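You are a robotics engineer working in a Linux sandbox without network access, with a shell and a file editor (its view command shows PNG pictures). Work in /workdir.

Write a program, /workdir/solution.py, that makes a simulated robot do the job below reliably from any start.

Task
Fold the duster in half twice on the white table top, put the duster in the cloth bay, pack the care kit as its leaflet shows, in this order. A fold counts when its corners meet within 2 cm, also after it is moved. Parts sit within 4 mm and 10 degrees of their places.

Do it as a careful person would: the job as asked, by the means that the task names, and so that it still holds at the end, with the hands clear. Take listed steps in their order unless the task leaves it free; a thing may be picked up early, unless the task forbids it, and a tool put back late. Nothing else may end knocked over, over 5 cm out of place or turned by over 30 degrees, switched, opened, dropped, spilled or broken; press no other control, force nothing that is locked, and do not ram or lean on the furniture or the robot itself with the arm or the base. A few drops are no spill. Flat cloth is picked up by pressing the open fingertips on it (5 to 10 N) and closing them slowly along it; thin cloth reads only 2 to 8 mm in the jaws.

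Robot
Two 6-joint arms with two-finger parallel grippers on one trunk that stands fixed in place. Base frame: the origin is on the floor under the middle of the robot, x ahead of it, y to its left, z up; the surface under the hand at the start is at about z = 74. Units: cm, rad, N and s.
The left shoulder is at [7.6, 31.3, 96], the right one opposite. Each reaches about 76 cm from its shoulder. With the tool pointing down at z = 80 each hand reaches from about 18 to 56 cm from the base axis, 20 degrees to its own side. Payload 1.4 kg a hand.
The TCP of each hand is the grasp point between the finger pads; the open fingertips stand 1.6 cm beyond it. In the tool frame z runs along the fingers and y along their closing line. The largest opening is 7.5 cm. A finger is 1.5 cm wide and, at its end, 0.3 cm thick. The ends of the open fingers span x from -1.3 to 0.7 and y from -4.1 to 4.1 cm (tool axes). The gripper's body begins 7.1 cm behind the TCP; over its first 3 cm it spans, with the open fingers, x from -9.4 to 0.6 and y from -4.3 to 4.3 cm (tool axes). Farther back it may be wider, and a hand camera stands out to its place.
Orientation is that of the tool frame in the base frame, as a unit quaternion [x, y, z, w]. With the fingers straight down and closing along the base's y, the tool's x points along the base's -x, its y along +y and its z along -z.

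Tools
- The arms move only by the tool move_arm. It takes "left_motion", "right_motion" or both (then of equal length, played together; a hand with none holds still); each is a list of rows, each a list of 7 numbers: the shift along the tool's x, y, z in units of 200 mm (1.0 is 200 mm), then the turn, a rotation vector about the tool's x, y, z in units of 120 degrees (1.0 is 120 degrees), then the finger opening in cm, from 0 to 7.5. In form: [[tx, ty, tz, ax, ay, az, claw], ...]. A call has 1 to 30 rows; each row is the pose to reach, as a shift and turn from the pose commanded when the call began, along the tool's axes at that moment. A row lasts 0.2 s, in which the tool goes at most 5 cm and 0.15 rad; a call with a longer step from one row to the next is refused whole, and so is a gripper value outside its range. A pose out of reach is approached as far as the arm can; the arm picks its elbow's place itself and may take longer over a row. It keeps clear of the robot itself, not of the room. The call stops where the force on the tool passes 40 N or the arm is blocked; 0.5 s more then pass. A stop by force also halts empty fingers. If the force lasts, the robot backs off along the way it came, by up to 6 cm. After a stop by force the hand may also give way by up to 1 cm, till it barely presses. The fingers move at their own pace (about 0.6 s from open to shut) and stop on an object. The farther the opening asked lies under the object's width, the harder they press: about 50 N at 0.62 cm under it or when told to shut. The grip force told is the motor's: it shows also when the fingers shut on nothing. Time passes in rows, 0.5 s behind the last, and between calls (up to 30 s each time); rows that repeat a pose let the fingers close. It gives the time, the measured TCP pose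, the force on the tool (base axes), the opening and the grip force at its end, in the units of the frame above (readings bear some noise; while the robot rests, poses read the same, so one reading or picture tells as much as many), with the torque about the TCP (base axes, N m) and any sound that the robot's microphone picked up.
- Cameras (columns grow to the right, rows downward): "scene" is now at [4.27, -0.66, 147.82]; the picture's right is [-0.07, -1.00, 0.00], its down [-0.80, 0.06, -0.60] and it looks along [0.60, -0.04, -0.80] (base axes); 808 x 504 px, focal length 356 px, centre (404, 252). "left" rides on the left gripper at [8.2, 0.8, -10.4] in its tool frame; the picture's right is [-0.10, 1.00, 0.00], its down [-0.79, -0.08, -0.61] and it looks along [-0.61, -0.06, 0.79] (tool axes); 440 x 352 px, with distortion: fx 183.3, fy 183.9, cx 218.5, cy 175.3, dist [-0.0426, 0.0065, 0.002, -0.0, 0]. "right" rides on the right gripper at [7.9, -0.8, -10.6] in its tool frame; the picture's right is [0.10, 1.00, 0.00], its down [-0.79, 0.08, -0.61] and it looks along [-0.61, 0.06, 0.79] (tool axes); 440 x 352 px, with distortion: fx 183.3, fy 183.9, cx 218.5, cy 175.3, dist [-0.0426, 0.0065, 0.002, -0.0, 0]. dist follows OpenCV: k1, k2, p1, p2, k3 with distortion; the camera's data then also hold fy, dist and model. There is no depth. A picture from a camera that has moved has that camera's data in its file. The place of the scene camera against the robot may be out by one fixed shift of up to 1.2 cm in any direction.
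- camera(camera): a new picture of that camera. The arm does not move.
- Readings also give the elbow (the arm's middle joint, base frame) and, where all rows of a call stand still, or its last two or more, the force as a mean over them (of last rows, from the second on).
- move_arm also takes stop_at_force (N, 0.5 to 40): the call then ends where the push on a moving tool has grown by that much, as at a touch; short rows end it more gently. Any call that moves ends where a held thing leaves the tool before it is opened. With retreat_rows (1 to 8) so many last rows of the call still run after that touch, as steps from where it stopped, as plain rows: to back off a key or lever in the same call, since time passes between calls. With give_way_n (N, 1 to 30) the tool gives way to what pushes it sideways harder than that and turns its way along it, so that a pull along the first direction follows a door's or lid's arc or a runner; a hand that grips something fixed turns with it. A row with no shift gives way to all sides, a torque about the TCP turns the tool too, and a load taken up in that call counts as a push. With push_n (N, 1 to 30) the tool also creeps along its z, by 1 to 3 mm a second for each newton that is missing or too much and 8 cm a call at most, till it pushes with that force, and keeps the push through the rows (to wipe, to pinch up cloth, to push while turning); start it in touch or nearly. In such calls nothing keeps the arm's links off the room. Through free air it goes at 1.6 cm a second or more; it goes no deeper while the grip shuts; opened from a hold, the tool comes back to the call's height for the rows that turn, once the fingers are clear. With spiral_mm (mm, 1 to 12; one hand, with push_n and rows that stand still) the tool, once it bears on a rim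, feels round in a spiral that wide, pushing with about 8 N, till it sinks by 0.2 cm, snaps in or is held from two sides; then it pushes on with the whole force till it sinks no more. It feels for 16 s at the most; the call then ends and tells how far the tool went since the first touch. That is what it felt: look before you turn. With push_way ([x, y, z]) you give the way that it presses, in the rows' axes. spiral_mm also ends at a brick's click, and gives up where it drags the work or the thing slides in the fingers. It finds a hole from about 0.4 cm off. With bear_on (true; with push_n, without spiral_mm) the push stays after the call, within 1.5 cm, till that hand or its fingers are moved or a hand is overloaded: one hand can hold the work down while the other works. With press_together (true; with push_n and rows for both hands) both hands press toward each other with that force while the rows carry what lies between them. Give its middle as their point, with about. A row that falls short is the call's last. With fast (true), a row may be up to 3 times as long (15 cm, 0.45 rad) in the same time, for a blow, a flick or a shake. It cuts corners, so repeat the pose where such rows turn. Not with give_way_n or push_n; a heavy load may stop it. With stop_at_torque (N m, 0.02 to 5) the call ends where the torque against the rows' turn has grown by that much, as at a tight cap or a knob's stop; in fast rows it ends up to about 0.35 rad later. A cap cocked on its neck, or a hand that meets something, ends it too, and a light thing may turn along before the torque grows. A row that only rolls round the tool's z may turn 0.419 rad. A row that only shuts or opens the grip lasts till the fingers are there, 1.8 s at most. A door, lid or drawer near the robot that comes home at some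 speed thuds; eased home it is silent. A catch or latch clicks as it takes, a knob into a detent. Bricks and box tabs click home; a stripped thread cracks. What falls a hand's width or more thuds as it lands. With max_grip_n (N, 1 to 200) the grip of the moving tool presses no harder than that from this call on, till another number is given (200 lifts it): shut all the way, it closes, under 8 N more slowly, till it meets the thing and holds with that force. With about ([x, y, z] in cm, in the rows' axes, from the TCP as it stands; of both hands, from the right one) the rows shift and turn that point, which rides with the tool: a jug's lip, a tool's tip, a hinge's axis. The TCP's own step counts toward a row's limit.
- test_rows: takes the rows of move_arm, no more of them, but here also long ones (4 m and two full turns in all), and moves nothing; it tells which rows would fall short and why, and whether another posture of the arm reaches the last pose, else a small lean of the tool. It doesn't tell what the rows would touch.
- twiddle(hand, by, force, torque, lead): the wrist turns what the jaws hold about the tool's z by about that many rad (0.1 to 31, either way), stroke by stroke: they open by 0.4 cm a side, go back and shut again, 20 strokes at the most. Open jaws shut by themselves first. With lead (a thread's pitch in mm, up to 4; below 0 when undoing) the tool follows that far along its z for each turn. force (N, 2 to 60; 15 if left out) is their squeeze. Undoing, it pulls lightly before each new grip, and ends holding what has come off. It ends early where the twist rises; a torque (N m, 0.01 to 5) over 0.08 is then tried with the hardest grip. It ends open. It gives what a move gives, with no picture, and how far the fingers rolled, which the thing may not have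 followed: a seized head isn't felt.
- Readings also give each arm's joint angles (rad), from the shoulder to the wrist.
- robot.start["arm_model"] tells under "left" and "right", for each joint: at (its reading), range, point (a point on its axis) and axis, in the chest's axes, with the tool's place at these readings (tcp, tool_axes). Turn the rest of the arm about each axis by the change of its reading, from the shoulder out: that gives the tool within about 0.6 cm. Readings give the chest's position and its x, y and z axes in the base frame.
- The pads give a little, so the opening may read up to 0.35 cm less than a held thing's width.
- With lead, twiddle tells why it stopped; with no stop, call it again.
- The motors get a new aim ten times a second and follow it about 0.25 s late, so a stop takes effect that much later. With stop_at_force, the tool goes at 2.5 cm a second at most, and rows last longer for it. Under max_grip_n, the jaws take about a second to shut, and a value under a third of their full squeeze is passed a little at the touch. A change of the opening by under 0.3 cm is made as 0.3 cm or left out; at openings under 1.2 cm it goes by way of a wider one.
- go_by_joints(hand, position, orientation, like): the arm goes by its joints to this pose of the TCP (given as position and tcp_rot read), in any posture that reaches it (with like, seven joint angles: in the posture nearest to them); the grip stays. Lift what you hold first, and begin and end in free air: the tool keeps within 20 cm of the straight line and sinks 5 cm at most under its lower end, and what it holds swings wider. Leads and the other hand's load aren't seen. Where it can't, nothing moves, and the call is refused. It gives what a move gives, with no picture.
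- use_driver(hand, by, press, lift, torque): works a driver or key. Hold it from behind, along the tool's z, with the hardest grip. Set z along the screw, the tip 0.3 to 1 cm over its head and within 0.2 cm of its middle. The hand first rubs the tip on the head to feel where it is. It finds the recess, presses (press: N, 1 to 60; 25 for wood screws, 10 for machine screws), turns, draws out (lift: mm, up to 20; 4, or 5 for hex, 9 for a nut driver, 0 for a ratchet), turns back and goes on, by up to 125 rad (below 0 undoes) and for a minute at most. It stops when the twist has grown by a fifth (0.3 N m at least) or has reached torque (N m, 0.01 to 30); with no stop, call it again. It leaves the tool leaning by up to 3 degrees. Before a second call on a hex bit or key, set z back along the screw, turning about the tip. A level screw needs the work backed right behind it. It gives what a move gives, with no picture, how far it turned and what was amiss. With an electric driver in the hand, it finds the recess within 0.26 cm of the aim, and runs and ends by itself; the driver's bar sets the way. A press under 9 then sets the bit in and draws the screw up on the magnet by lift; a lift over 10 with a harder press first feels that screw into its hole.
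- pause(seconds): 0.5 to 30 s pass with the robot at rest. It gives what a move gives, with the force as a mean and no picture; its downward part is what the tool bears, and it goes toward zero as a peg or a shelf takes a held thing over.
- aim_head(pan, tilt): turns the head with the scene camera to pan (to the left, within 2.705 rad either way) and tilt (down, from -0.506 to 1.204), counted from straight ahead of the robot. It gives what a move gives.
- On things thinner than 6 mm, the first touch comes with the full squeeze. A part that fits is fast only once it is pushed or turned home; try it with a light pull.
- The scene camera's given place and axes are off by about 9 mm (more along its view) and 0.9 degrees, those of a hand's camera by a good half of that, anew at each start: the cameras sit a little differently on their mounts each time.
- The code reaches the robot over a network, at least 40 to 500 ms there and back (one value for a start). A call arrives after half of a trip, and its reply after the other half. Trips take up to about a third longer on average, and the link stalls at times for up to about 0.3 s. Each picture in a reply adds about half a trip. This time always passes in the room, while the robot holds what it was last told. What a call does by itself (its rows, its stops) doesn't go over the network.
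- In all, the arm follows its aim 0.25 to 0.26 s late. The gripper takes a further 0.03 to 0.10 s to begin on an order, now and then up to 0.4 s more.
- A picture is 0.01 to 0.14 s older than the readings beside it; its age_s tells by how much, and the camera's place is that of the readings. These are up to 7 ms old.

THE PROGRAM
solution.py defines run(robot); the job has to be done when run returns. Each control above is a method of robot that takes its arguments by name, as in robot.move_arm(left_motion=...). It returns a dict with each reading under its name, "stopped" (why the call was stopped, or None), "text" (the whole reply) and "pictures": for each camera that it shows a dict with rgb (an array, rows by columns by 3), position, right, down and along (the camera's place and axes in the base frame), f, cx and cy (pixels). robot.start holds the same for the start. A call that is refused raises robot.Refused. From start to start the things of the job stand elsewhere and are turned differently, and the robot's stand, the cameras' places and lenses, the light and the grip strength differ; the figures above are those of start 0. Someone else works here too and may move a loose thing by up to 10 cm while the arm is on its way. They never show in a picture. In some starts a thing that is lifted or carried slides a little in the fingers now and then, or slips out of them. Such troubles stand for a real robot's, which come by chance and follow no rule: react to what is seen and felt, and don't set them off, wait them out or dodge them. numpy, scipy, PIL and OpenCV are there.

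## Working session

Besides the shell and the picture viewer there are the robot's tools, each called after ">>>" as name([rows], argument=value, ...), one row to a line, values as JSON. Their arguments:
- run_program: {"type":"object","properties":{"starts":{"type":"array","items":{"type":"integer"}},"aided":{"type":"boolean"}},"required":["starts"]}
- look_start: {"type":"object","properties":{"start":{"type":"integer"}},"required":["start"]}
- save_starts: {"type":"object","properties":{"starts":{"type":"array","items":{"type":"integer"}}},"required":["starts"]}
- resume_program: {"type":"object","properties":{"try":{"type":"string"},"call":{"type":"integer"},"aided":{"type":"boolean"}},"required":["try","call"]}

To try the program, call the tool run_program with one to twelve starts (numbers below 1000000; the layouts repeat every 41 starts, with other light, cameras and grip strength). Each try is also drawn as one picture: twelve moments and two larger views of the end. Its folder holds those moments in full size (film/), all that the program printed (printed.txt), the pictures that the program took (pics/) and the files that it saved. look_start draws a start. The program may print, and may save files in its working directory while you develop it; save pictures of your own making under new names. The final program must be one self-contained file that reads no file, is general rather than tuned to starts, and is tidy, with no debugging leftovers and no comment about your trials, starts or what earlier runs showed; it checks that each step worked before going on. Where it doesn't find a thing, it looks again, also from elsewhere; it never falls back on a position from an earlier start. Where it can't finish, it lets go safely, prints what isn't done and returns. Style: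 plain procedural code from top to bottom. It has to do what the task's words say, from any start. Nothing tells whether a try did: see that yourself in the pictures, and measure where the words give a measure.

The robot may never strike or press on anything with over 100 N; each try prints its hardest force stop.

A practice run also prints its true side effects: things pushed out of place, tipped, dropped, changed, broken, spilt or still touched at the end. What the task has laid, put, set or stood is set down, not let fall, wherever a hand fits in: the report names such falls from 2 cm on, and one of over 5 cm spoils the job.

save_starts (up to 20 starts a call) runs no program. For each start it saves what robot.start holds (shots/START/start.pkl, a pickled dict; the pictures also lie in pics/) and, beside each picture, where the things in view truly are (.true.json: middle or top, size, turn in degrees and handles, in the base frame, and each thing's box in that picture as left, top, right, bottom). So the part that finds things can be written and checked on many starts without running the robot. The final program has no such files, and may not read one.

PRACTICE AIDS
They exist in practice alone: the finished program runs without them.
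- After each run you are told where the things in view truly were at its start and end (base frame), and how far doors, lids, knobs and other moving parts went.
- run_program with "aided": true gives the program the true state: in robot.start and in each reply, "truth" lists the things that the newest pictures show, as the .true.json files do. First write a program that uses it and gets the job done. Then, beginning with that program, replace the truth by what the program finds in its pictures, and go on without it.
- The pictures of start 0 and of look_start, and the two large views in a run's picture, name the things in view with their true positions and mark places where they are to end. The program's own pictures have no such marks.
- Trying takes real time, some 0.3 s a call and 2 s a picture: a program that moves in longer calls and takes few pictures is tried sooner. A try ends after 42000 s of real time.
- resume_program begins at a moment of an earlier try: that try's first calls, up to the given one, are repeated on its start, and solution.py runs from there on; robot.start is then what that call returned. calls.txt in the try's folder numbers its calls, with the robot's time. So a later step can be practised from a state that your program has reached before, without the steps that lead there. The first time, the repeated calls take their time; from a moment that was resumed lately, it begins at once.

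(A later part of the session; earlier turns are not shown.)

View /tmp/m.png

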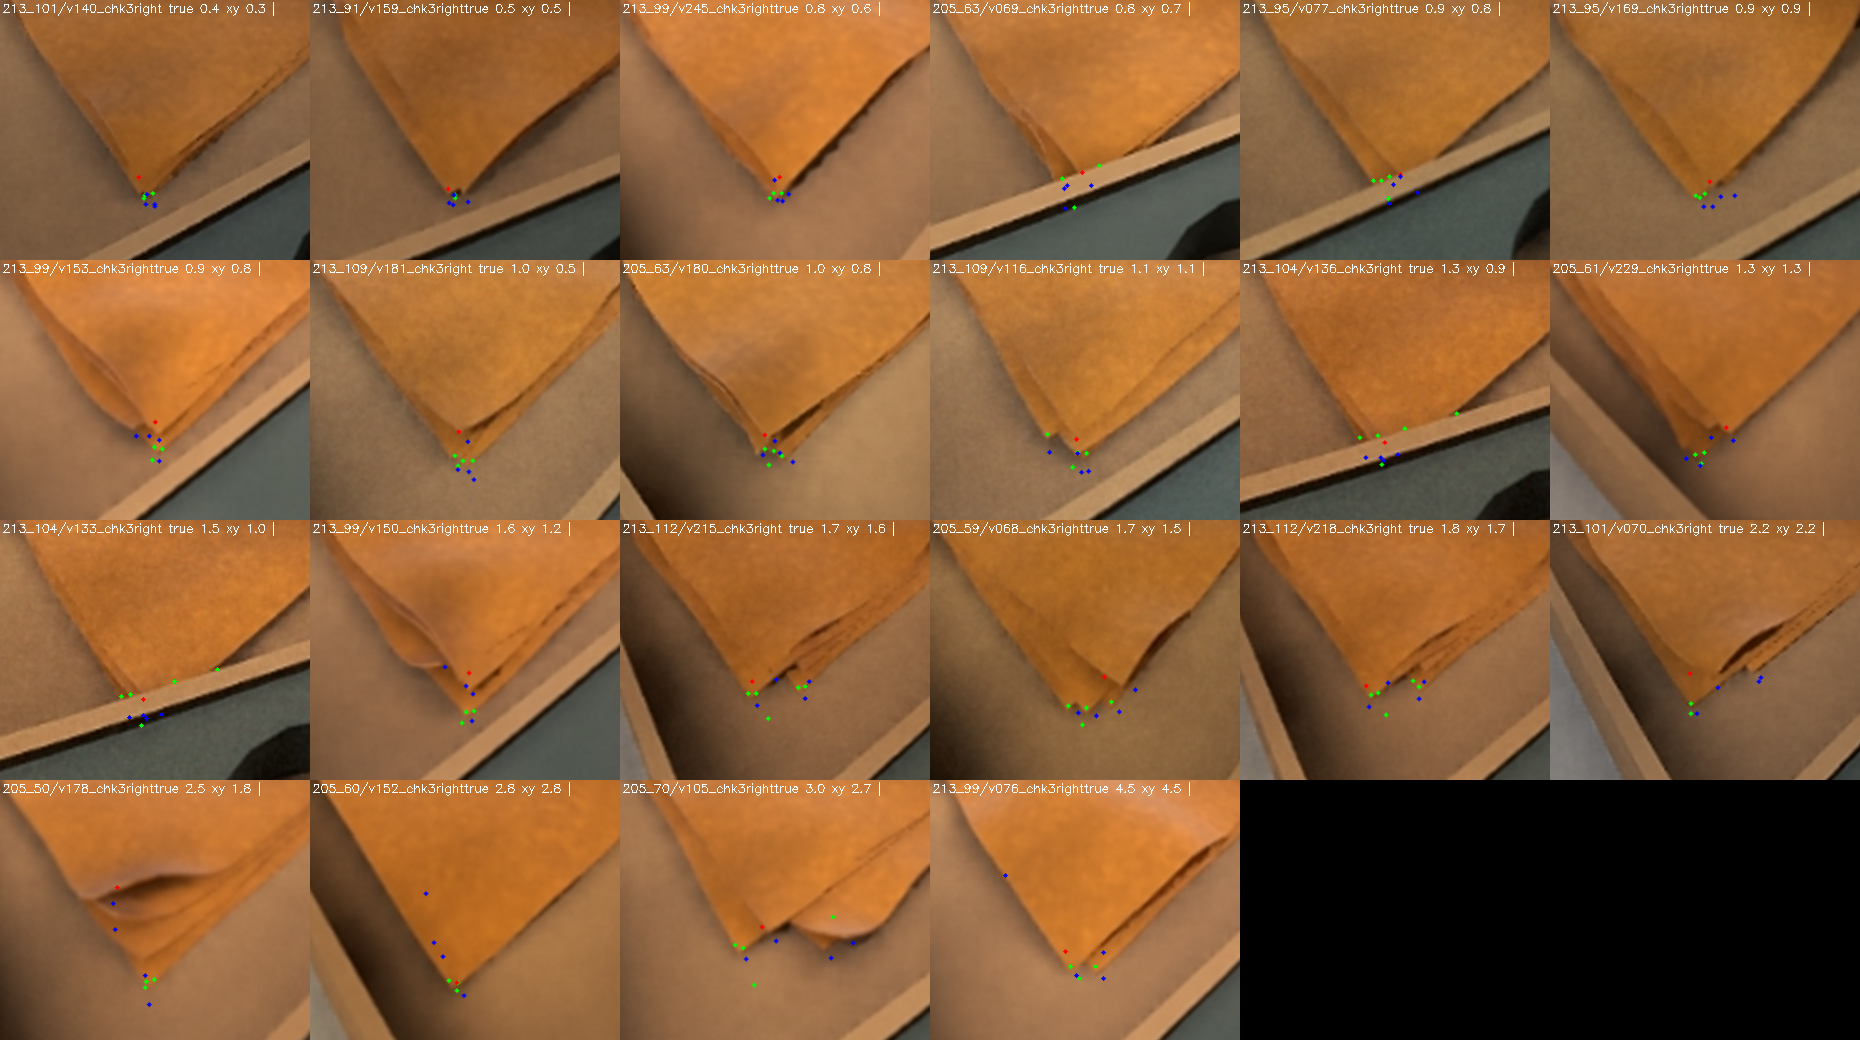

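```bash
cd /workdir/dev && python3 s2.py '213*' 2>&1 | cut -c1-900; python3 t36.py '213*/v*chk2*.pkl' '205*/v*chk2*.pkl' 2>&1 | grep -v '^corner' | tail -70
```

```text
82: 10=23 T 13=32 U arm! 16=30 T 19=42 U arm! lost:take_up 22=42 N 24=69 U 27=63 E 35=80 B 36=80 E 44=97 B 45=97 E lost:by_edge 51=95 B body! 52=96 E 60=77 E 68=83 B 69=82 E f 79=92 B 80=91 E 88=85 B 89=86 E f FOLDED@1285 (0.1 0.1 0.2) (-0.2 -0.3 0.0) 1.5 107=48 108=51 TURNED(0.2 0.4) REL 3.5 [3.5/3.5] [4.2/3.7] 128=26 PACKET(3.7) rej(0.6 1.7 3.7) 129=26 T 132=28 N 134=24 T 137=45 Et 145=43 N 147=54 U 151=47 U 154=71 U 157=75 E 165=98 B 166=98 E f FOLDED@2150 (0.2 0.3 0.3) (-0.4 -0.5 0.0) 1.8 184=52 185=50 TURNED(0.4 0.6) lost:second_fold 192=44 TURNED(0.6 3.8) rej(0.6 3.8 28.7) 193=44 U 196=43 U 200=34 U body! lost:turn_out arm! 205=27 T 208=52 U arm! 211=79 E 219=98 B 220=98 E f 230=98 B 231=99 E 239=96
86: 16=21 T 19=41 N 21=43 U 24=56 E 32=99 B 33=98 E 41=100 E f 51=99 B 52=99 E 60=99 B 61=99 E f 71=99 B 72=99 E 80=96 E f 90=97 B 91=99 E 99=100 E f 109=100 B 110=100 E 118=100 E f 128=98 B 129=99 E 137=100 B 138=100 E f 148=99 B 149=100 E 157=98 E f FOLDED@1713 (0.0 -1.5 1.0) (0.0 -0.4 0.1) 2.0 FOLDED@1734 (-0.2 -1.3 1.0) (-0.1 -0.6 0.1) 2.0 181=51 182=51 TURNED(0.6 1.6) REL 2.6 [4.6/3.5] 199=25 PACKET(2.7) rej(0.4 2.0 2.7) 200=25 T 203=36 N lost:by_ends 205=36 T 208=34 N 210=31 T 213=34 N 215=59 Et 223=83 B 224=84 E 232=98 E f 242=99 B body! 243=100 E 251=97 E f 261=98 B 262=98 E 270=96 B 271=97 E 279=93 B 280=96 E 288=98
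89: 12=21 T 15=31 T 18=36 T 21=43 N 23=44 U 26=47 N 28=35 T 31=33 N 33=43 T 36=28 T 39=34 T 42=53 U 47=73 U 50=70 E 58=94 E f 68=95 B 69=96 E 77=98 E f FOLDED@1563 (0.8 -1.2 1.5) (-0.1 -0.6 1.0) 99 92=51 rej(1.2 2.1 29.9) unf 99=92 B 100=93 E f 110=96 B 111=97 E f 121=88 B 122=87 E 130=80 B 131=79 E 139=79 E f 149=81 E f FOLDED@2235 (-1.6 -0.5 0.6) (3.5 0.2 0.4) 4.0 FOLDED@2258 (-1.4 -0.3 0.7) (3.4 0.0 0.2) 3.9 173=46 rej(1.6 3.4 29.1) unf 182=91 B 183=92 E f 193=86 B 194=86 E f 204=84 B 205=84 E f 215=82 E f 225=84 B 226=82 E f 236=82 E f 246=82
91: 16=21 T 19=26 T 22=32 N 24=37 T 27=57 N 29=73 U 32=56 Et 40=70 E f FOLDED@754 (1.5 -0.5 1.2) (1.0 -0.6 0.0) 2.6 FOLDED@775 (1.8 -0.4 0.9) (0.9 -0.5 0.0) 2.0 64=49 65=51 TURNED(0.9 2.0) REL 2.8 [3.9/2.8] [2.7/2.0] 85=28 PACKET(2.0) rej(0.1 0.9 2.0) 86=28 T 89=49 N 91=51 T 94=38 N 96=33 T 99=36 T 102=41 U 105=69 U 108=73 E 116=95 E f FOLDED@1580 (0.5 -1.0 1.1) (0.1 -0.7 0.7) 1.5 134=52 arm! 135=51 TURNED(1.1 1.4) REL 1.1 [1.3/1.1] 152=27 PACKET(1.1) 153=27 PACKET(1.0) 157=26 BAY(0.5)@1760 [inf/0.5] rej(0.1 0.3 0.5) 161=26 T 164=47 U 169=41 N 171=56 U arm! lost:take_up 176=51 N 178=56 U 181=59 E 189=95 B 190=96 E f 200=96 B 201=97 E 209=88 E f 219=99 B 220=99 E f FOLDED@2574 (-2.5 -3.9 1.2) (-6.1 -1.5 1.0) 99 238=51 rej(4.8 6.4 30.5) unf 245=99 E f FOLDED@2732 (2.4 -0.7 0.0) (1.3 0.3 0.2) 2.3 FOLDED@2754 (2.4 -0.6 0.0) (1.2 0.2 0.2) 1.8 269=52 270=51 TURNED(1.2 2.3) REL 16.8 [2.9/16.8] 
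92: 12=21 T 15=35 N 17=53 T 20=44 N 22=28 T 25=26 T 28=23 T 31=35 N 33=27 T 36=64 U 39=69 E 47=96 B 48=96 E 56=86 E f 66=95 B 67=96 E f 78=86 B 79=86 E f 89=98 B 90=99 E 99=87 E f 109=100 E 118=88 E f 128=99 B 129=99 E f FOLDED@1999 (0.3 0.4 0.2) (1.5 -1.6 0.1) 1.9 FOLDED@2022 (0.2 0.5 0.1) (1.5 -1.6 0.1) 2.0 153=53 154=51 TURNED(0.9 2.1) REL 6.4 [6.0/6.4] 174=26 PACKET(6.4) rej(1.5 2.4 6.4) 175=26 T 178=30 T 181=33 N 183=48 U 186=52 U 189=69 E 197=80 U 200=79 E 208=96 E 216=86 B 217=86 E f FOLDED@2917 (-5.4 -1.6 0.6) (-7.0 -1.3 0.3) 4.4 235=52 rej(5.7 7.1 31.1) unf 242=88
95: 14=22 T 17=49 U 20=51 U 23=69 E 31=98 E f FOLDED@585 (0.3 0.1 0.8) (0.2 -0.5 0.6) 1.3 49=51 50=51 TURNED(0.7 0.9) REL 1.3 [1.6/1.3] [0.9/1.2] 70=27 PACKET(1.2) 71=27 PACKET(1.1) 75=26 BAY(0.9)@804 [0.8/0.9] rej(0.4 0.5 0.9) 79=26 T 82=50 U 87=43 U 92=43 U arm! 97=31 T 100=44 U 103=43 U 107=40 U 110=50 Et 118=84 E 126=99 E f FOLDED@1738 (0.7 -0.4 0.1) (-0.4 -0.2 0.6) 1.1 144=52 145=51 TURNED(0.5 0.7) REL 0.9 [1.4/0.9] 162=26 PACKET(0.9) 163=27 PACKET(1.1) 167=23 BAY(0.9)@1936 [0.6/0.9] force!
99: 8=21 T 11=27 T 14=56 Et 22=82 B 23=82 E f 33=99 E f FOLDED@659 (0.2 0.1 0.9) (-0.2 0.3 0.9) 1.2 51=51 52=50 TURNED(0.5 1.1) REL 3.8 [1.0/3.7] 69=25 PACKET(3.9) 70=25 PACKET(4.0) 74=24 BAY(4.5)@854 [0.9/4.5] rej(0.6 0.8 4.5) 78=24 T 81=25 T 84=43 U 87=61 U 90=57 U arm! 93=65 E 101=92 E f FOLDED@1334 (0.4 -0.2 0.5) (-1.0 0.2 0.9) 2.2 FOLDED@1358 (0.4 -0.3 0.5) (-1.0 0.2 0.9) 2.1 125=51 126=51 TURNED(0.7 1.5) REL 1.8 [1.4/1.8] 143=26 PACKET(1.8) 144=27 PACKET(1.9) 148=26 BAY(1.6)@1557 [1.4/1.6] [1.0/0.9] rej(0.3 0.7 1.6) 155=26 T 158=41 N 160=41 U 164=37 N 166=35 T 169=33 N 171=34 U 174=49 U 177=34 T 180=42 N 182=71 U 185=56 E 193=98 E f FOLDED@2456 (0.7 -0.2 0.2) (-1.6 1.0 1.0) 2.1 FOLDED@2479 (0.5 -0.2 0.2)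 (-0.9 0.4 0.7) 1.5 217=51 218=51 TURNED(0.7 1.2) REL 1.0 [1.9/1.0] [1.3/1.0] 238=27 PACKET(1.0) 239=27 PACKET(1.0) 243=25 BAY(0.8)@2695 [0.7/0.8]
101: 13=21 T 16=50 U 19=73 E 27=100 E f FOLDED@477 (0.5 0.4 0.4) (0.0 -0.2 0.6) 1.2 45=51 46=52 TURNED(0.5 0.8) REL 2.1 [1.2/2.1] 63=26 PACKET(2.1) 64=27 PACKET(2.1) 68=27 BAY(2.2)@654 [1.2/2.2] rej(0.2 0.9 2.2) 72=27 T 75=39 U ?! 80=47 U 83=60 E 91=97 E f FOLDED@1009 (0.3 0.2 0.3) (0.0 0.0 0.8) 2.4 FOLDED@1030 (0.3 0.1 0.2) (0.0 0.1 0.7) 1.9 115=52 116=51 TURNED(0.4 0.7) REL 0.7 [1.4/0.7] 133=26 PACKET(0.7) 134=27 PACKET(0.9) 138=26 BAY(0.4)@1205 [0.6/0.4] rej(0.1 0.2 0.4) 142=26 T 145=47 U 148=72 E 156=96 E f FOLDED@1481 (0.1 0.3 0.5) (0.0 -0.2 0.1) 0.8 174=52 175=51 TURNED(0.3 0.6) REL 4.1 [3.4/4.1] [3.7/4.0] 199=27 PACKET(4.0) rej(0.4 1.3 4.0) 200=27 T 203=24 T 206=45 U 209=44 N 211=44 U 214=72 U 217=77 U 220=78 E 228=86 B 229=86 E f 239=98 B 240=99 E 248=99 E 257=96 B 258=96 E 266=87 B 267=87 E 275=86 B 276=88 E 284=86 E f 294=99 B 295=100 E 303=99 E f 313=99
104: 13=22 T 16=26 T 19=20 T 22=31 T 25=35 N 27=61 U 31=57 U 34=67 E 42=95 B 43=96 E f 53=86 B 54=86 E 62=99 E f 72=98 B 73=98 E 81=100 E f FOLDED@1119 (1.0 -1.0 0.8) (0.9 -0.3 0.4) 2.1 FOLDED@1139 (1.0 -0.9 0.8) (0.8 -0.4 0.6) 1.9 105=53 106=51 TURNED(1.2 1.5) REL 1.8 [2.8/1.8] [1.8/1.5] 126=26 PACKET(1.5) 127=27 PACKET(1.8) 131=26 BAY(1.5)@1329 [2.7/1.5] [2.7/1.3] rej(0.5 0.6 1.5) 138=26 T 141=52 U 144=77 E 152=99 B 153=100 E f 163=99 E f 173=100 B 174=100 E f FOLDED@1808 (-1.2 -1.9 0.0) (-0.9 -0.4 0.9) 3.3 FOLDED@1828 (-1.2 -1.9 0.0) (-0.6 -0.4 0.5) 3.0 198=51 rej(0.9 2.2 29.7) unf 205=94 B 206=93 E f FOLDED@1996 (0.5 1.0 0.3) (-0.6 0.1 1.3) 1.3 224=51 225=51 TURNED(1.3 1.4) REL 2.3 [3.8/2.3] [3.3/2.3] 246=26 PACKET(2.3) rej(0.1 1.2 2.3) 247=26 T 250=34 N 252=26 T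 255=27 N 257=46 U 261=44 N 263=32 T 266=30 U 269=82 E f FOLDED@2733 (-0.5 -0.6 1.3) (0.3 -0.1 0.9) 1.6 287=51 288=50 TURNE
105: 8=21 T 11=48 U 14=68 E 22=83 N 24=75 U 27=73 E 35=86 E f FOLDED@522 (0.3 -0.2 0.7) (-0.1 -0.8 0.9) 1.7 53=52 54=51 TURNED(0.6 1.5) REL 4.4 [2.1/4.6] [99/12.6] 74=27 PACKET(12.6) rej(0.5 0.6 12.6) 75=27 T 78=47 Et 86=28 T 89=46 U 92=34 U 97=38 N 99=48 T 102=49 N 104=36 U 109=34 N 111=42 U ?! 114=67 U 117=55 N 119=41 U arm! 124=52 Et 132=78 B 133=82 E 141=98 E 149=83 B 150=85 E f 160=98 E 169=85 B 170=88 E 178=92 E 187=85 B 188=87 E 196=98 E f 206=98 B 207=98 E 215=97 E f 226=94 B 227=96 E 235=97 B 236=97 E 244=98 B 245=99 E 253=98
109: 10=21 T 13=49 U 16=56 Et 24=85 B 25=85 E 33=100 E f FOLDED@489 (1.0 -0.7 1.1) (0.2 1.1 0.1) 3.4 FOLDED@509 (0.9 -0.7 0.9) (0.2 1.0 0.1) 2.5 57=51 rej(1.0 1.5 30.1) unf 64=86 E f FOLDED@645 (0.3 0.6 0.5) (-1.2 0.7 1.3) 2.1 FOLDED@665 (0.2 0.6 0.4) (-0.7 0.6 1.3) 1.9 88=52 89=52 TURNED(0.9 1.5) REL 1.3 [1.6/1.3] [1.8/1.4] 109=26 PACKET(1.4) 110=27 PACKET(1.5) 114=26 BAY(1.1)@852 [1.1/1.1] rej(0.3 0.4 1.1) 118=26 T 121=42 U 126=63 E 134=98 B 135=98 E f FOLDED@1177 (0.5 0.1 0.7) (-0.2 0.7 0.4) 1.1 153=53 154=51 TURNED(0.7 0.9) REL 1.7 [1.6/1.7] [1.7/1.9] 174=28 PACKET(1.9) 175=27 PACKET(1.9) 179=26 BAY(1.0)@1365 [0.9/1.0] rej(0.2 0.3 1.0) 183=26 T 186=43 U 189=41 U 193=41 N 195=68 U 198=60 N 200=59 T 203=43 U arm! 208=44 N 210=30 T 213=68 N 215=90 E 223=85 E f FOLDED@2176 (0.1 -0.6 0.0) (0.5 0.8 1.3) 1.2 241=51 ?! 242=51 TURNED(0.7 1.6) REL 7.6 [4.2/7.6] 261=27 PACKET(7.6) rej(0.2 3.2 7
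112: 16=22 T 19=37 U arm! 22=36 U 26=30 T 29=43 Et arm! 39=50 U 42=76 U 45=55 Et 53=87 B 54=87 E 62=99 B 63=99 E f 73=86 B 74=87 E f 84=88 E f 94=89 B 95=88 E 103=100 N 105=99 E f FOLDED@1335 (-0.4 -0.5 1.4) (0.2 -0.3 0.1) 1.6 123=53 124=52 TURNED(0.4 1.7) lost:second_fold 130=50 TURNED(0.4 7.0) lost:second_fold 136=50 137=50 TURNED(0.4 6.0) lost:second_fold 143=47 TURNED(0.5 7.2) rej(0.5 7.2 29.9) 144=47 T 147=31 T 150=38 U arm! 153=65 E 161=95 B 162=97 E f 172=87 E f FOLDED@2016 (0.0 0.2 0.1) (0.0 0.1 0.6) 1.7 190=52 191=51 TURNED(0.4 0.7) REL 1.6 [1.5/1.6] 208=27 PACKET(1.6) 209=27 PACKET(1.5) 213=26 BAY(1.7)@2186 [1.7/1.7] [1.6/1.8]
213_101/v131_chk2left    true 0.7 xy 0.7 | T-O 1.4 T-far 0.2 dia 1.4 fit 0.80
213_95/v160_chk2left     true 0.9 xy 0.8 | T-O 1.4 T-far 0.4 dia 1.4 fit 0.79
205_63/v060_chk2left     true 1.0 xy 1.0 | T-O 0.9 T-far 0.4 dia 1.1 fit 0.80
213_99/v233_chk2left     true 1.0 xy 1.0 | T-O 1.9 T-far 1.1 dia 1.9 fit 0.80
213_99/v236_chk2left     true 1.0 xy 1.0 | T-O 1.3 T-far 0.6 dia 1.3 fit 0.80
213_91/v150_chk2left     true 1.1 xy 1.1 | T-O 1.3 T-far 0.9 dia 1.3 fit 0.80
205_53/v151_chk2left     true 1.2 xy 1.2 | T-O 1.3 T-far 0.3 dia 1.4 fit 0.79
213_95/v068_chk2left     true 1.2 xy 1.2 | T-O 0.9 T-far 1.1 dia 0.9 fit 0.79
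205_59/v059_chk2left     true 1.3 xy 0.9 | T-O 1.4 T-far 0.9 dia 1.4 fit 0.78
213_95/v065_chk2left     true 1.3 xy 1.3 | T-O 0.5 T-far 1.4 dia 0.7 fit 0.79
213_109/v104_chk2left    true 1.3 xy 1.3 | T-O 1.5 T-far 0.4 dia 1.6 fit 0.79
213_109/v107_chk2left    true 1.4 xy 1.4 | T-O 1.7 T-far 1.1 dia 1.8 fit 0.78
205_63/v171_chk2left     true 1.4 xy 1.2 | T-O 1.9 T-far 0.2 dia 1.9 fit 0.69
213_104/v124_chk2left    true 1.5 xy 1.1 | T-O 1.8 T-far 1.1 dia 1.8 fit 0.81
213_112/v206_chk2left    true 1.6 xy 1.6 | T-O 0.7 T-far 1.5 dia 0.7 fit 0.72
205_61/v220_chk2left     true 1.6 xy 1.6 | T-O 1.3 T-far 1.3 dia 1.3 fit 0.78
213_109/v169_chk2left    true 1.7 xy 1.6 | T-O 1.6 T-far 0.5 dia 1.6 fit 0.77
213_104/v121_chk2left    true 1.8 xy 0.9 | T-O 2.8 T-far 2.1 dia 2.8 fit 0.81
205_50/v169_chk2left     true 1.8 xy 0.6 | T-O 2.2 T-far 2.3 dia 2.2 fit 0.78
213_99/v141_chk2left     true 1.8 xy 1.7 | T-O 1.4 T-far 0.6 dia 1.4 fit 0.78
213_109/v172_chk2left    true 1.9 xy 1.8 | T-O 1.6 T-far 0.8 dia 1.7 fit 0.77
205_53/v092_chk2left     true 1.9 xy 1.4 | T-O 1.8 T-far 0.9 dia 1.8 fit 0.78
213_91/v083_chk2left     true 2.0 xy 1.7 | T-O 2.7 T-far 1.6 dia 2.7 fit 0.76
205_60/v143_chk2left     true 2.1 xy 2.0 | T-O 0.4 T-far 2.4 dia 0.9 fit 0.76
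213_101/v061_chk2left    true 2.1 xy 2.1 | T-O 0.8 T-far 1.3 dia 0.9 fit 0.78
205_50/v066_chk2left     true 2.2 xy 2.2 | T-O 1.9 T-far 1.7 dia 2.1 fit 0.71
213_104/v244_chk2left    true 2.3 xy 2.2 | T-O 3.3 T-far 2.2 dia 3.3 fit 0.77
213_104/v241_chk2left    true 2.3 xy 2.2 | T-O 3.8 T-far 2.8 dia 3.8 fit 0.77
205_66/v158_chk2left     true 2.4 xy 1.1 | T-O 3.5 T-far 2.4 dia 3.6 fit 0.80
213_104/v306_chk2left    true 2.5 xy 2.4 | T-O 1.3 T-far 0.2 dia 2.4 fit 0.77
205_70/v096_chk2left     true 2.6 xy 2.5 | T-O 2.1 T-far 1.1 dia 2.1 fit 0.74
213_104/v303_chk2left    true 2.7 xy 2.5 | T-O 1.4 T-far 0.9 dia 2.1 fit 0.77
213_91/v080_chk2left     true 2.8 xy 2.0 | T-O 3.8 T-far 2.9 dia 3.9 fit 0.78
213_86/v197_chk2left     true 3.5 xy 3.0 | T-O 4.6 T-far 3.0 dia 4.6 fit 0.78
213_82/v123_chk2left     true 3.5 xy 3.4 | T-O 3.5 T-far 2.1 dia 3.5 fit 0.79
213_99/v067_chk2left     true 3.7 xy 3.4 | T-O 0.5 T-far 0.9 dia 0.5 fit 0.80
213_82/v126_chk2left     true 3.7 xy 3.7 | T-O 3.6 T-far 2.4 dia 4.2 fit 0.76
213_101/v197_chk2left    true 4.0 xy 4.0 | T-O 2.8 T-far 2.1 dia 3.7 fit 0.57
213_101/v194_chk2left    true 4.1 xy 4.0 | T-O 3.4 T-far 3.2 dia 3.4 fit 0.58
205_48/v063_chk2left     true 4.1 xy 4.1 | T-O 2.7 T-far 3.4 dia 2.7 fit 0.71
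213_105/v069_chk2left    true 4.6 xy 4.4 | T-O 1.7 T-far 0.4 dia 2.1 fit 0.78
213_92/v172_chk2left     true 6.4 xy 6.4 | T-O 3.7 T-far 2.8 dia 6.0 fit 0.67
205_69/v076_chk2left     true 6.6 xy 5.8 | T-O 7.1 T-far 5.2 dia 7.1 fit 0.75
213_109/v259_chk2left    true 7.6 xy 7.6 | T-O 0.4 T-far 0.4 dia 4.2 fit 0.57
213_105/v072_chk2left    true 12.6 xy 12.6 | T-O 0.0 T-far 0.0 dia 11.1 fit 0.00
205_61/v102_chk2left     true 14.5 xy 14.4 | T-O 1.6 T-far 1.2 dia 1.6 fit 0.81
213_91/v286_chk2left     true 16.8 xy 16.7 | T-O 2.9 T-far 2.7 dia 2.9 fit 0.74
213_91/v289_chk2left     true 16.8 xy 16.7 | T-O 2.5 T-far 2.0 dia 2.5 fit 0.75
```

```bash
cd /workdir/dev && cat t39.py; cat t38.py; grep -n -A14 "EDGE" ../runs/213_start92/log.txt | grep -v bear | sed -n 1,70p | cut -c1-220
```

```text
"""first folds: what the far end was like"""
import sys,glob,re,numpy as np,cv2
np.set_printoptions(precision=1,suppress=True)
ims=[]
for d in sorted(glob.glob('/workdir/runs/'+sys.argv[1])):
    L=open(d+'/log.txt').read().splitlines()
    for i,l in enumerate(L):
        m=re.search(r'top (\d+) edge \((\[\[.*?\]\]), ([\d.]+)',l)
        if m: n,op,C0=int(m[1]),float(m[3]),np.array(eval(m[2])); k=n
        if re.search(r' corner (left|right) ',l) and 'n' in dir(): k+=1
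        if ' FAR ' in l:
            ok=any(' DOWN ' in x for x in L[i:i+5])
            c=[re.search(r'corner \w+ ([\d.]+) \[.*?\] \[(.*?)\] \S+ \((\d), array\(\[(.*?)\]\)\) ?(\w*)',x) for x in L[i-2:i]]
            t=re.search(r'\((\[\[.*?\]\])',l); C=np.array(eval(t[1])) if t else None
            far=np.argsort(-C0[:,0])[:2]; far=far[np.argsort(-C0[far,1])]
            res=next((x.split('FOLDED')[1] for x in L[i:i+25] if 'FOLDED' in x),'') if ok else 'ABORT'
            print(d[-2:],'%3d'%n,op,' '.join('%s%s'%(m[1],m[5][:1]) for m in c if m),l.split('FAR')[1].split('(')[0][:22],'true',C[far[0]]-[0,0,74],C[far[1]]-[0,0,74],res)
            if not ok:
                im=np.hstack([cv2.imread(glob.glob(d+'/s%03d_*'%j)[0])[:260,60:380] for j in (k-1,k)]); im=cv2.resize(im,None,fx=.59,fy=.59,interpolation=cv2.INTER_AREA); cv2.putText(im,'%s %d'%(d[-2:],n),(2,12),0,.45,(255,0,0),1); ims.append(im)
while len(ims)%5: ims.append(ims[0]*0)
cv2.imwrite('/tmp/m.png',np.vstack([np.hstack(ims[i:i+5]) for i in range(0,len(ims),5)]))
"""ear of each true corner (distance from the ideal square's corner) in the nearly open states"""
import sys,glob,pickle,re,numpy as np,cv2
for d in sorted(glob.glob('/workdir/runs/'+sys.argv[1])):
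    T={int(m[2]):float(m[1]) for m in re.finditer(r'([\d.]+) top (\d+) loop',open(d+'/log.txt').read())}
    print(d[-13:])
    for f in sorted(glob.glob(d+'/o*.pkl')):
        o,t,g=pickle.load(open(f,'rb'))
        if not t or t[1]<0.93: continue
        box=cv2.boxPoints(cv2.minAreaRect(np.float32(o))); C=np.array(t[0])+[*g,0]
        s=''
        for c in C:
            s+=' | %s %.1f z%.1f'%('far ' if c[0]>o[:,0].mean() else 'near',np.linalg.norm(box-c[:2],axis=1).min(),c[2]-74.1)
        print('  ',f[-7:-4],'%5d'%T.get(int(f[-7:-4]),0),s)
185:1004.4 EDGE False
186-1014.3 corner left 0.65 [45.64 10.13] [-1.8  1.1] 0.14 (3, array([-1.3, -0.3])) 
187-1014.3 corner right 0.72 [ 29.9  -12.27] [-0.1 -0.1] 0.00 (2, array([0.6, 0.4])) 
--
232:1093.7 EDGE False
233-1097.0 MARK edge49
234-1104.0 corner left 0.79 [27.69 13.72] [-0.3 -0.1] 0.00 (0, array([ 0.1, -0.1])) 
235-1104.0 corner right 0.55 [ 24.67 -15.63] [0. 0.] 0.00 (1, array([1.6, 1.7])) 
242-1118.6    pinch left [28.69 12.04] open 5.2 down [0.03 0.04 0.16] got [ 2.11 -0.18  0.17] gap 0.2 (0, [0.1, 0.6, 1.0])
243-1118.6    pinch right [ 26.47 -11.11] open 5.2 down [ 0.02 -0.06  0.02] got [ 1.99 -0.12  0.05] gap 0.23 (1, [-0.5, -2.0, 0.8])
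244-1118.6    edge 29.38 span 23.54 False 0.2 0.23
245-1122.0 taut at 23.2 0.2 0.23
246-1128.8 HELD [52.37 10.37 76.34] [ 52.62 -13.28  76.42]
--
272:1170.7 EDGE False
273-1173.5 MARK edge57
274-1180.4 corner left 0.79 [29.76  9.64] [-1.1  0.2] 0.12 (3, array([ 0.4, -0.5])) 
275-1180.4 corner right 0.79 [ 32.72 -18.69] [-0.5 -0.4] 0.00 (2, array([0.2, 0.1])) 
282-1195.0    pinch left [30.25  8.54] open 5.2 down [-0.05  0.26  0.12] got [1.76 0.37 0.17] gap 0.17 (3, [0.2, -2.1, 1.3])
283-1195.0    pinch right [ 33.53 -17.51] open 5.2 down [-0.03 -0.33  0.01] got [ 1.85 -0.04  0.06] gap 0.2 (2, [-0.1, -1.1, -0.3])
284-1195.0    edge 29.14 span 27.03 True 0.17 0.2
285-1208.0 corner left 0.75 [43.  14.9] [-0.2  0.1] -0.05 (0, array([-0.3,  0.1])) 
286-1208.0 corner right 0.64 [ 43.  -13.9] [0.1 0.2] 0.03 (1, array([-2.1,  1.6])) BLUNT
--
323:1283.9 EDGE False
324-1287.1 MARK edge68
325-1293.8 corner left 0.81 [27.58 13.71] [-0.4  0.2] 0.00 (0, array([ 0.2, -0.3])) 
326-1293.8 corner right 0.78 [ 26.55 -15.15] [-0.4 -0.2] 0.00 (1, array([0.2, 0.4])) 
--
389:1422.5 EDGE False
390-1425.5 MARK edge80
391-1432.7 corner left 0.81 [28.59 10.14] [-0.7  0.3] 0.06 (3, array([ 0.2, -0.8])) 
392-1432.7 corner right 0.79 [ 31.86 -18.71] [-0.4  0. ] 0.00 (2, array([ 0.2, -0.5])) 
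--
452:1540.0 EDGE False
453-1543.4 MARK edge91
454-1555.3 corner left 0.81 [29.22 15.01] [-0.6  0.2] 0.00 (0, array([ 0.5, -0.3])) 
455-1555.3 corner right 0.71 [ 27.45 -13.93] [-0.1  0. ] 0.00 (1, array([0.9, 0.9])) BLUNT
466-1572.6    PLAY stopped in row 3 (right hand): the held thing left the tool; the commanded pose is now the measured one []
--
504:1644.0 EDGE False
505-1647.1 MARK edge100
506-1654.1 corner left 0.80 [27.12 13.26] [-0.4  0.3] 0.00 (3, array([ 0.2, -1.2])) 
507-1654.1 corner right 0.81 [ 26.45 -16.03] [-0.1  0. ] 0.00 (2, array([-0. , -0.2])) 
--
547:1724.2 EDGE False
548-1727.5 MARK edge110
549-1734.5 corner left 0.81 [26.63 12.62] [-0.4  0.3] 0.00 (0, array([ 0.4, -0.3])) 
550-1734.5 corner right 0.79 [ 27.67 -16.89] [-0.7 -0.1] -0.03 (1, array([1.2, 1.3])) BLUNT
555-1747.9    pinch left [27.64 11.42] open 5.2 down [-0.03  0.28  0.12] got [1.88 0.31 0.16] gap 0.17 (0, [0.1, 0.5, 0.4])
556-1747.9    pinch right [ 28.35 -15.47] open 5.2 down [-0.05 -0.2   0.01] got [ 1.75 -0.25  0.07] gap 0.0 (1, [-2.9, 1.3, -2.1])
557-1749.7 corner right 0.75 [ 26.97 -16.99] [-1.1  0.9] -0.03 (1, array([1.4, 1.3])) BLUNT
--
597:1817.1 EDGE False
598-1820.5 MARK edge119
599-1832.4 corner left 0.81 [27.92 11.52] [-0.5  0.3] 0.06 (3, array([ 0.1, -0.8])) 
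600-1832.4 corner right 0.81 [ 31.09 -17.73] [-0.2  0. ] 0.00 (2, array([-0.1, -0.2])) 
--
648:1924.9 EDGE False
649-1928.0 MARK edge130
650-1935.0 corner left 0.81 [27.36 13.17] [-0.5  0.2] 0.00 (0, array([ 0.5, -0.3])) 
651-1935.0 corner right 0.75 [ 27.38 -15.53] [-0.5 -0.2] 0.00 (1, array([0.3, 0.2])) 
--
854:2547.5 EDGE False
855-2556.9 corner left 0.75 [37.18  7.9 ] [-0.7  0.1] 0.03 (1, array([ 0.8, -1. ])) 
856-2556.9 corner right 0.79 [ 44.68 -17.58] [-0.7 -0.4] -0.03 (2, array([-0.4,  0. ])) 
--
915:2670.1 EDGE False
916-2672.9 MARK edge201
917-2681.7 corner left 0.64 [43.78 12.68] [-1.1 -0.1] 0.08 (1, array([ 1.3, -1. ])) 
```

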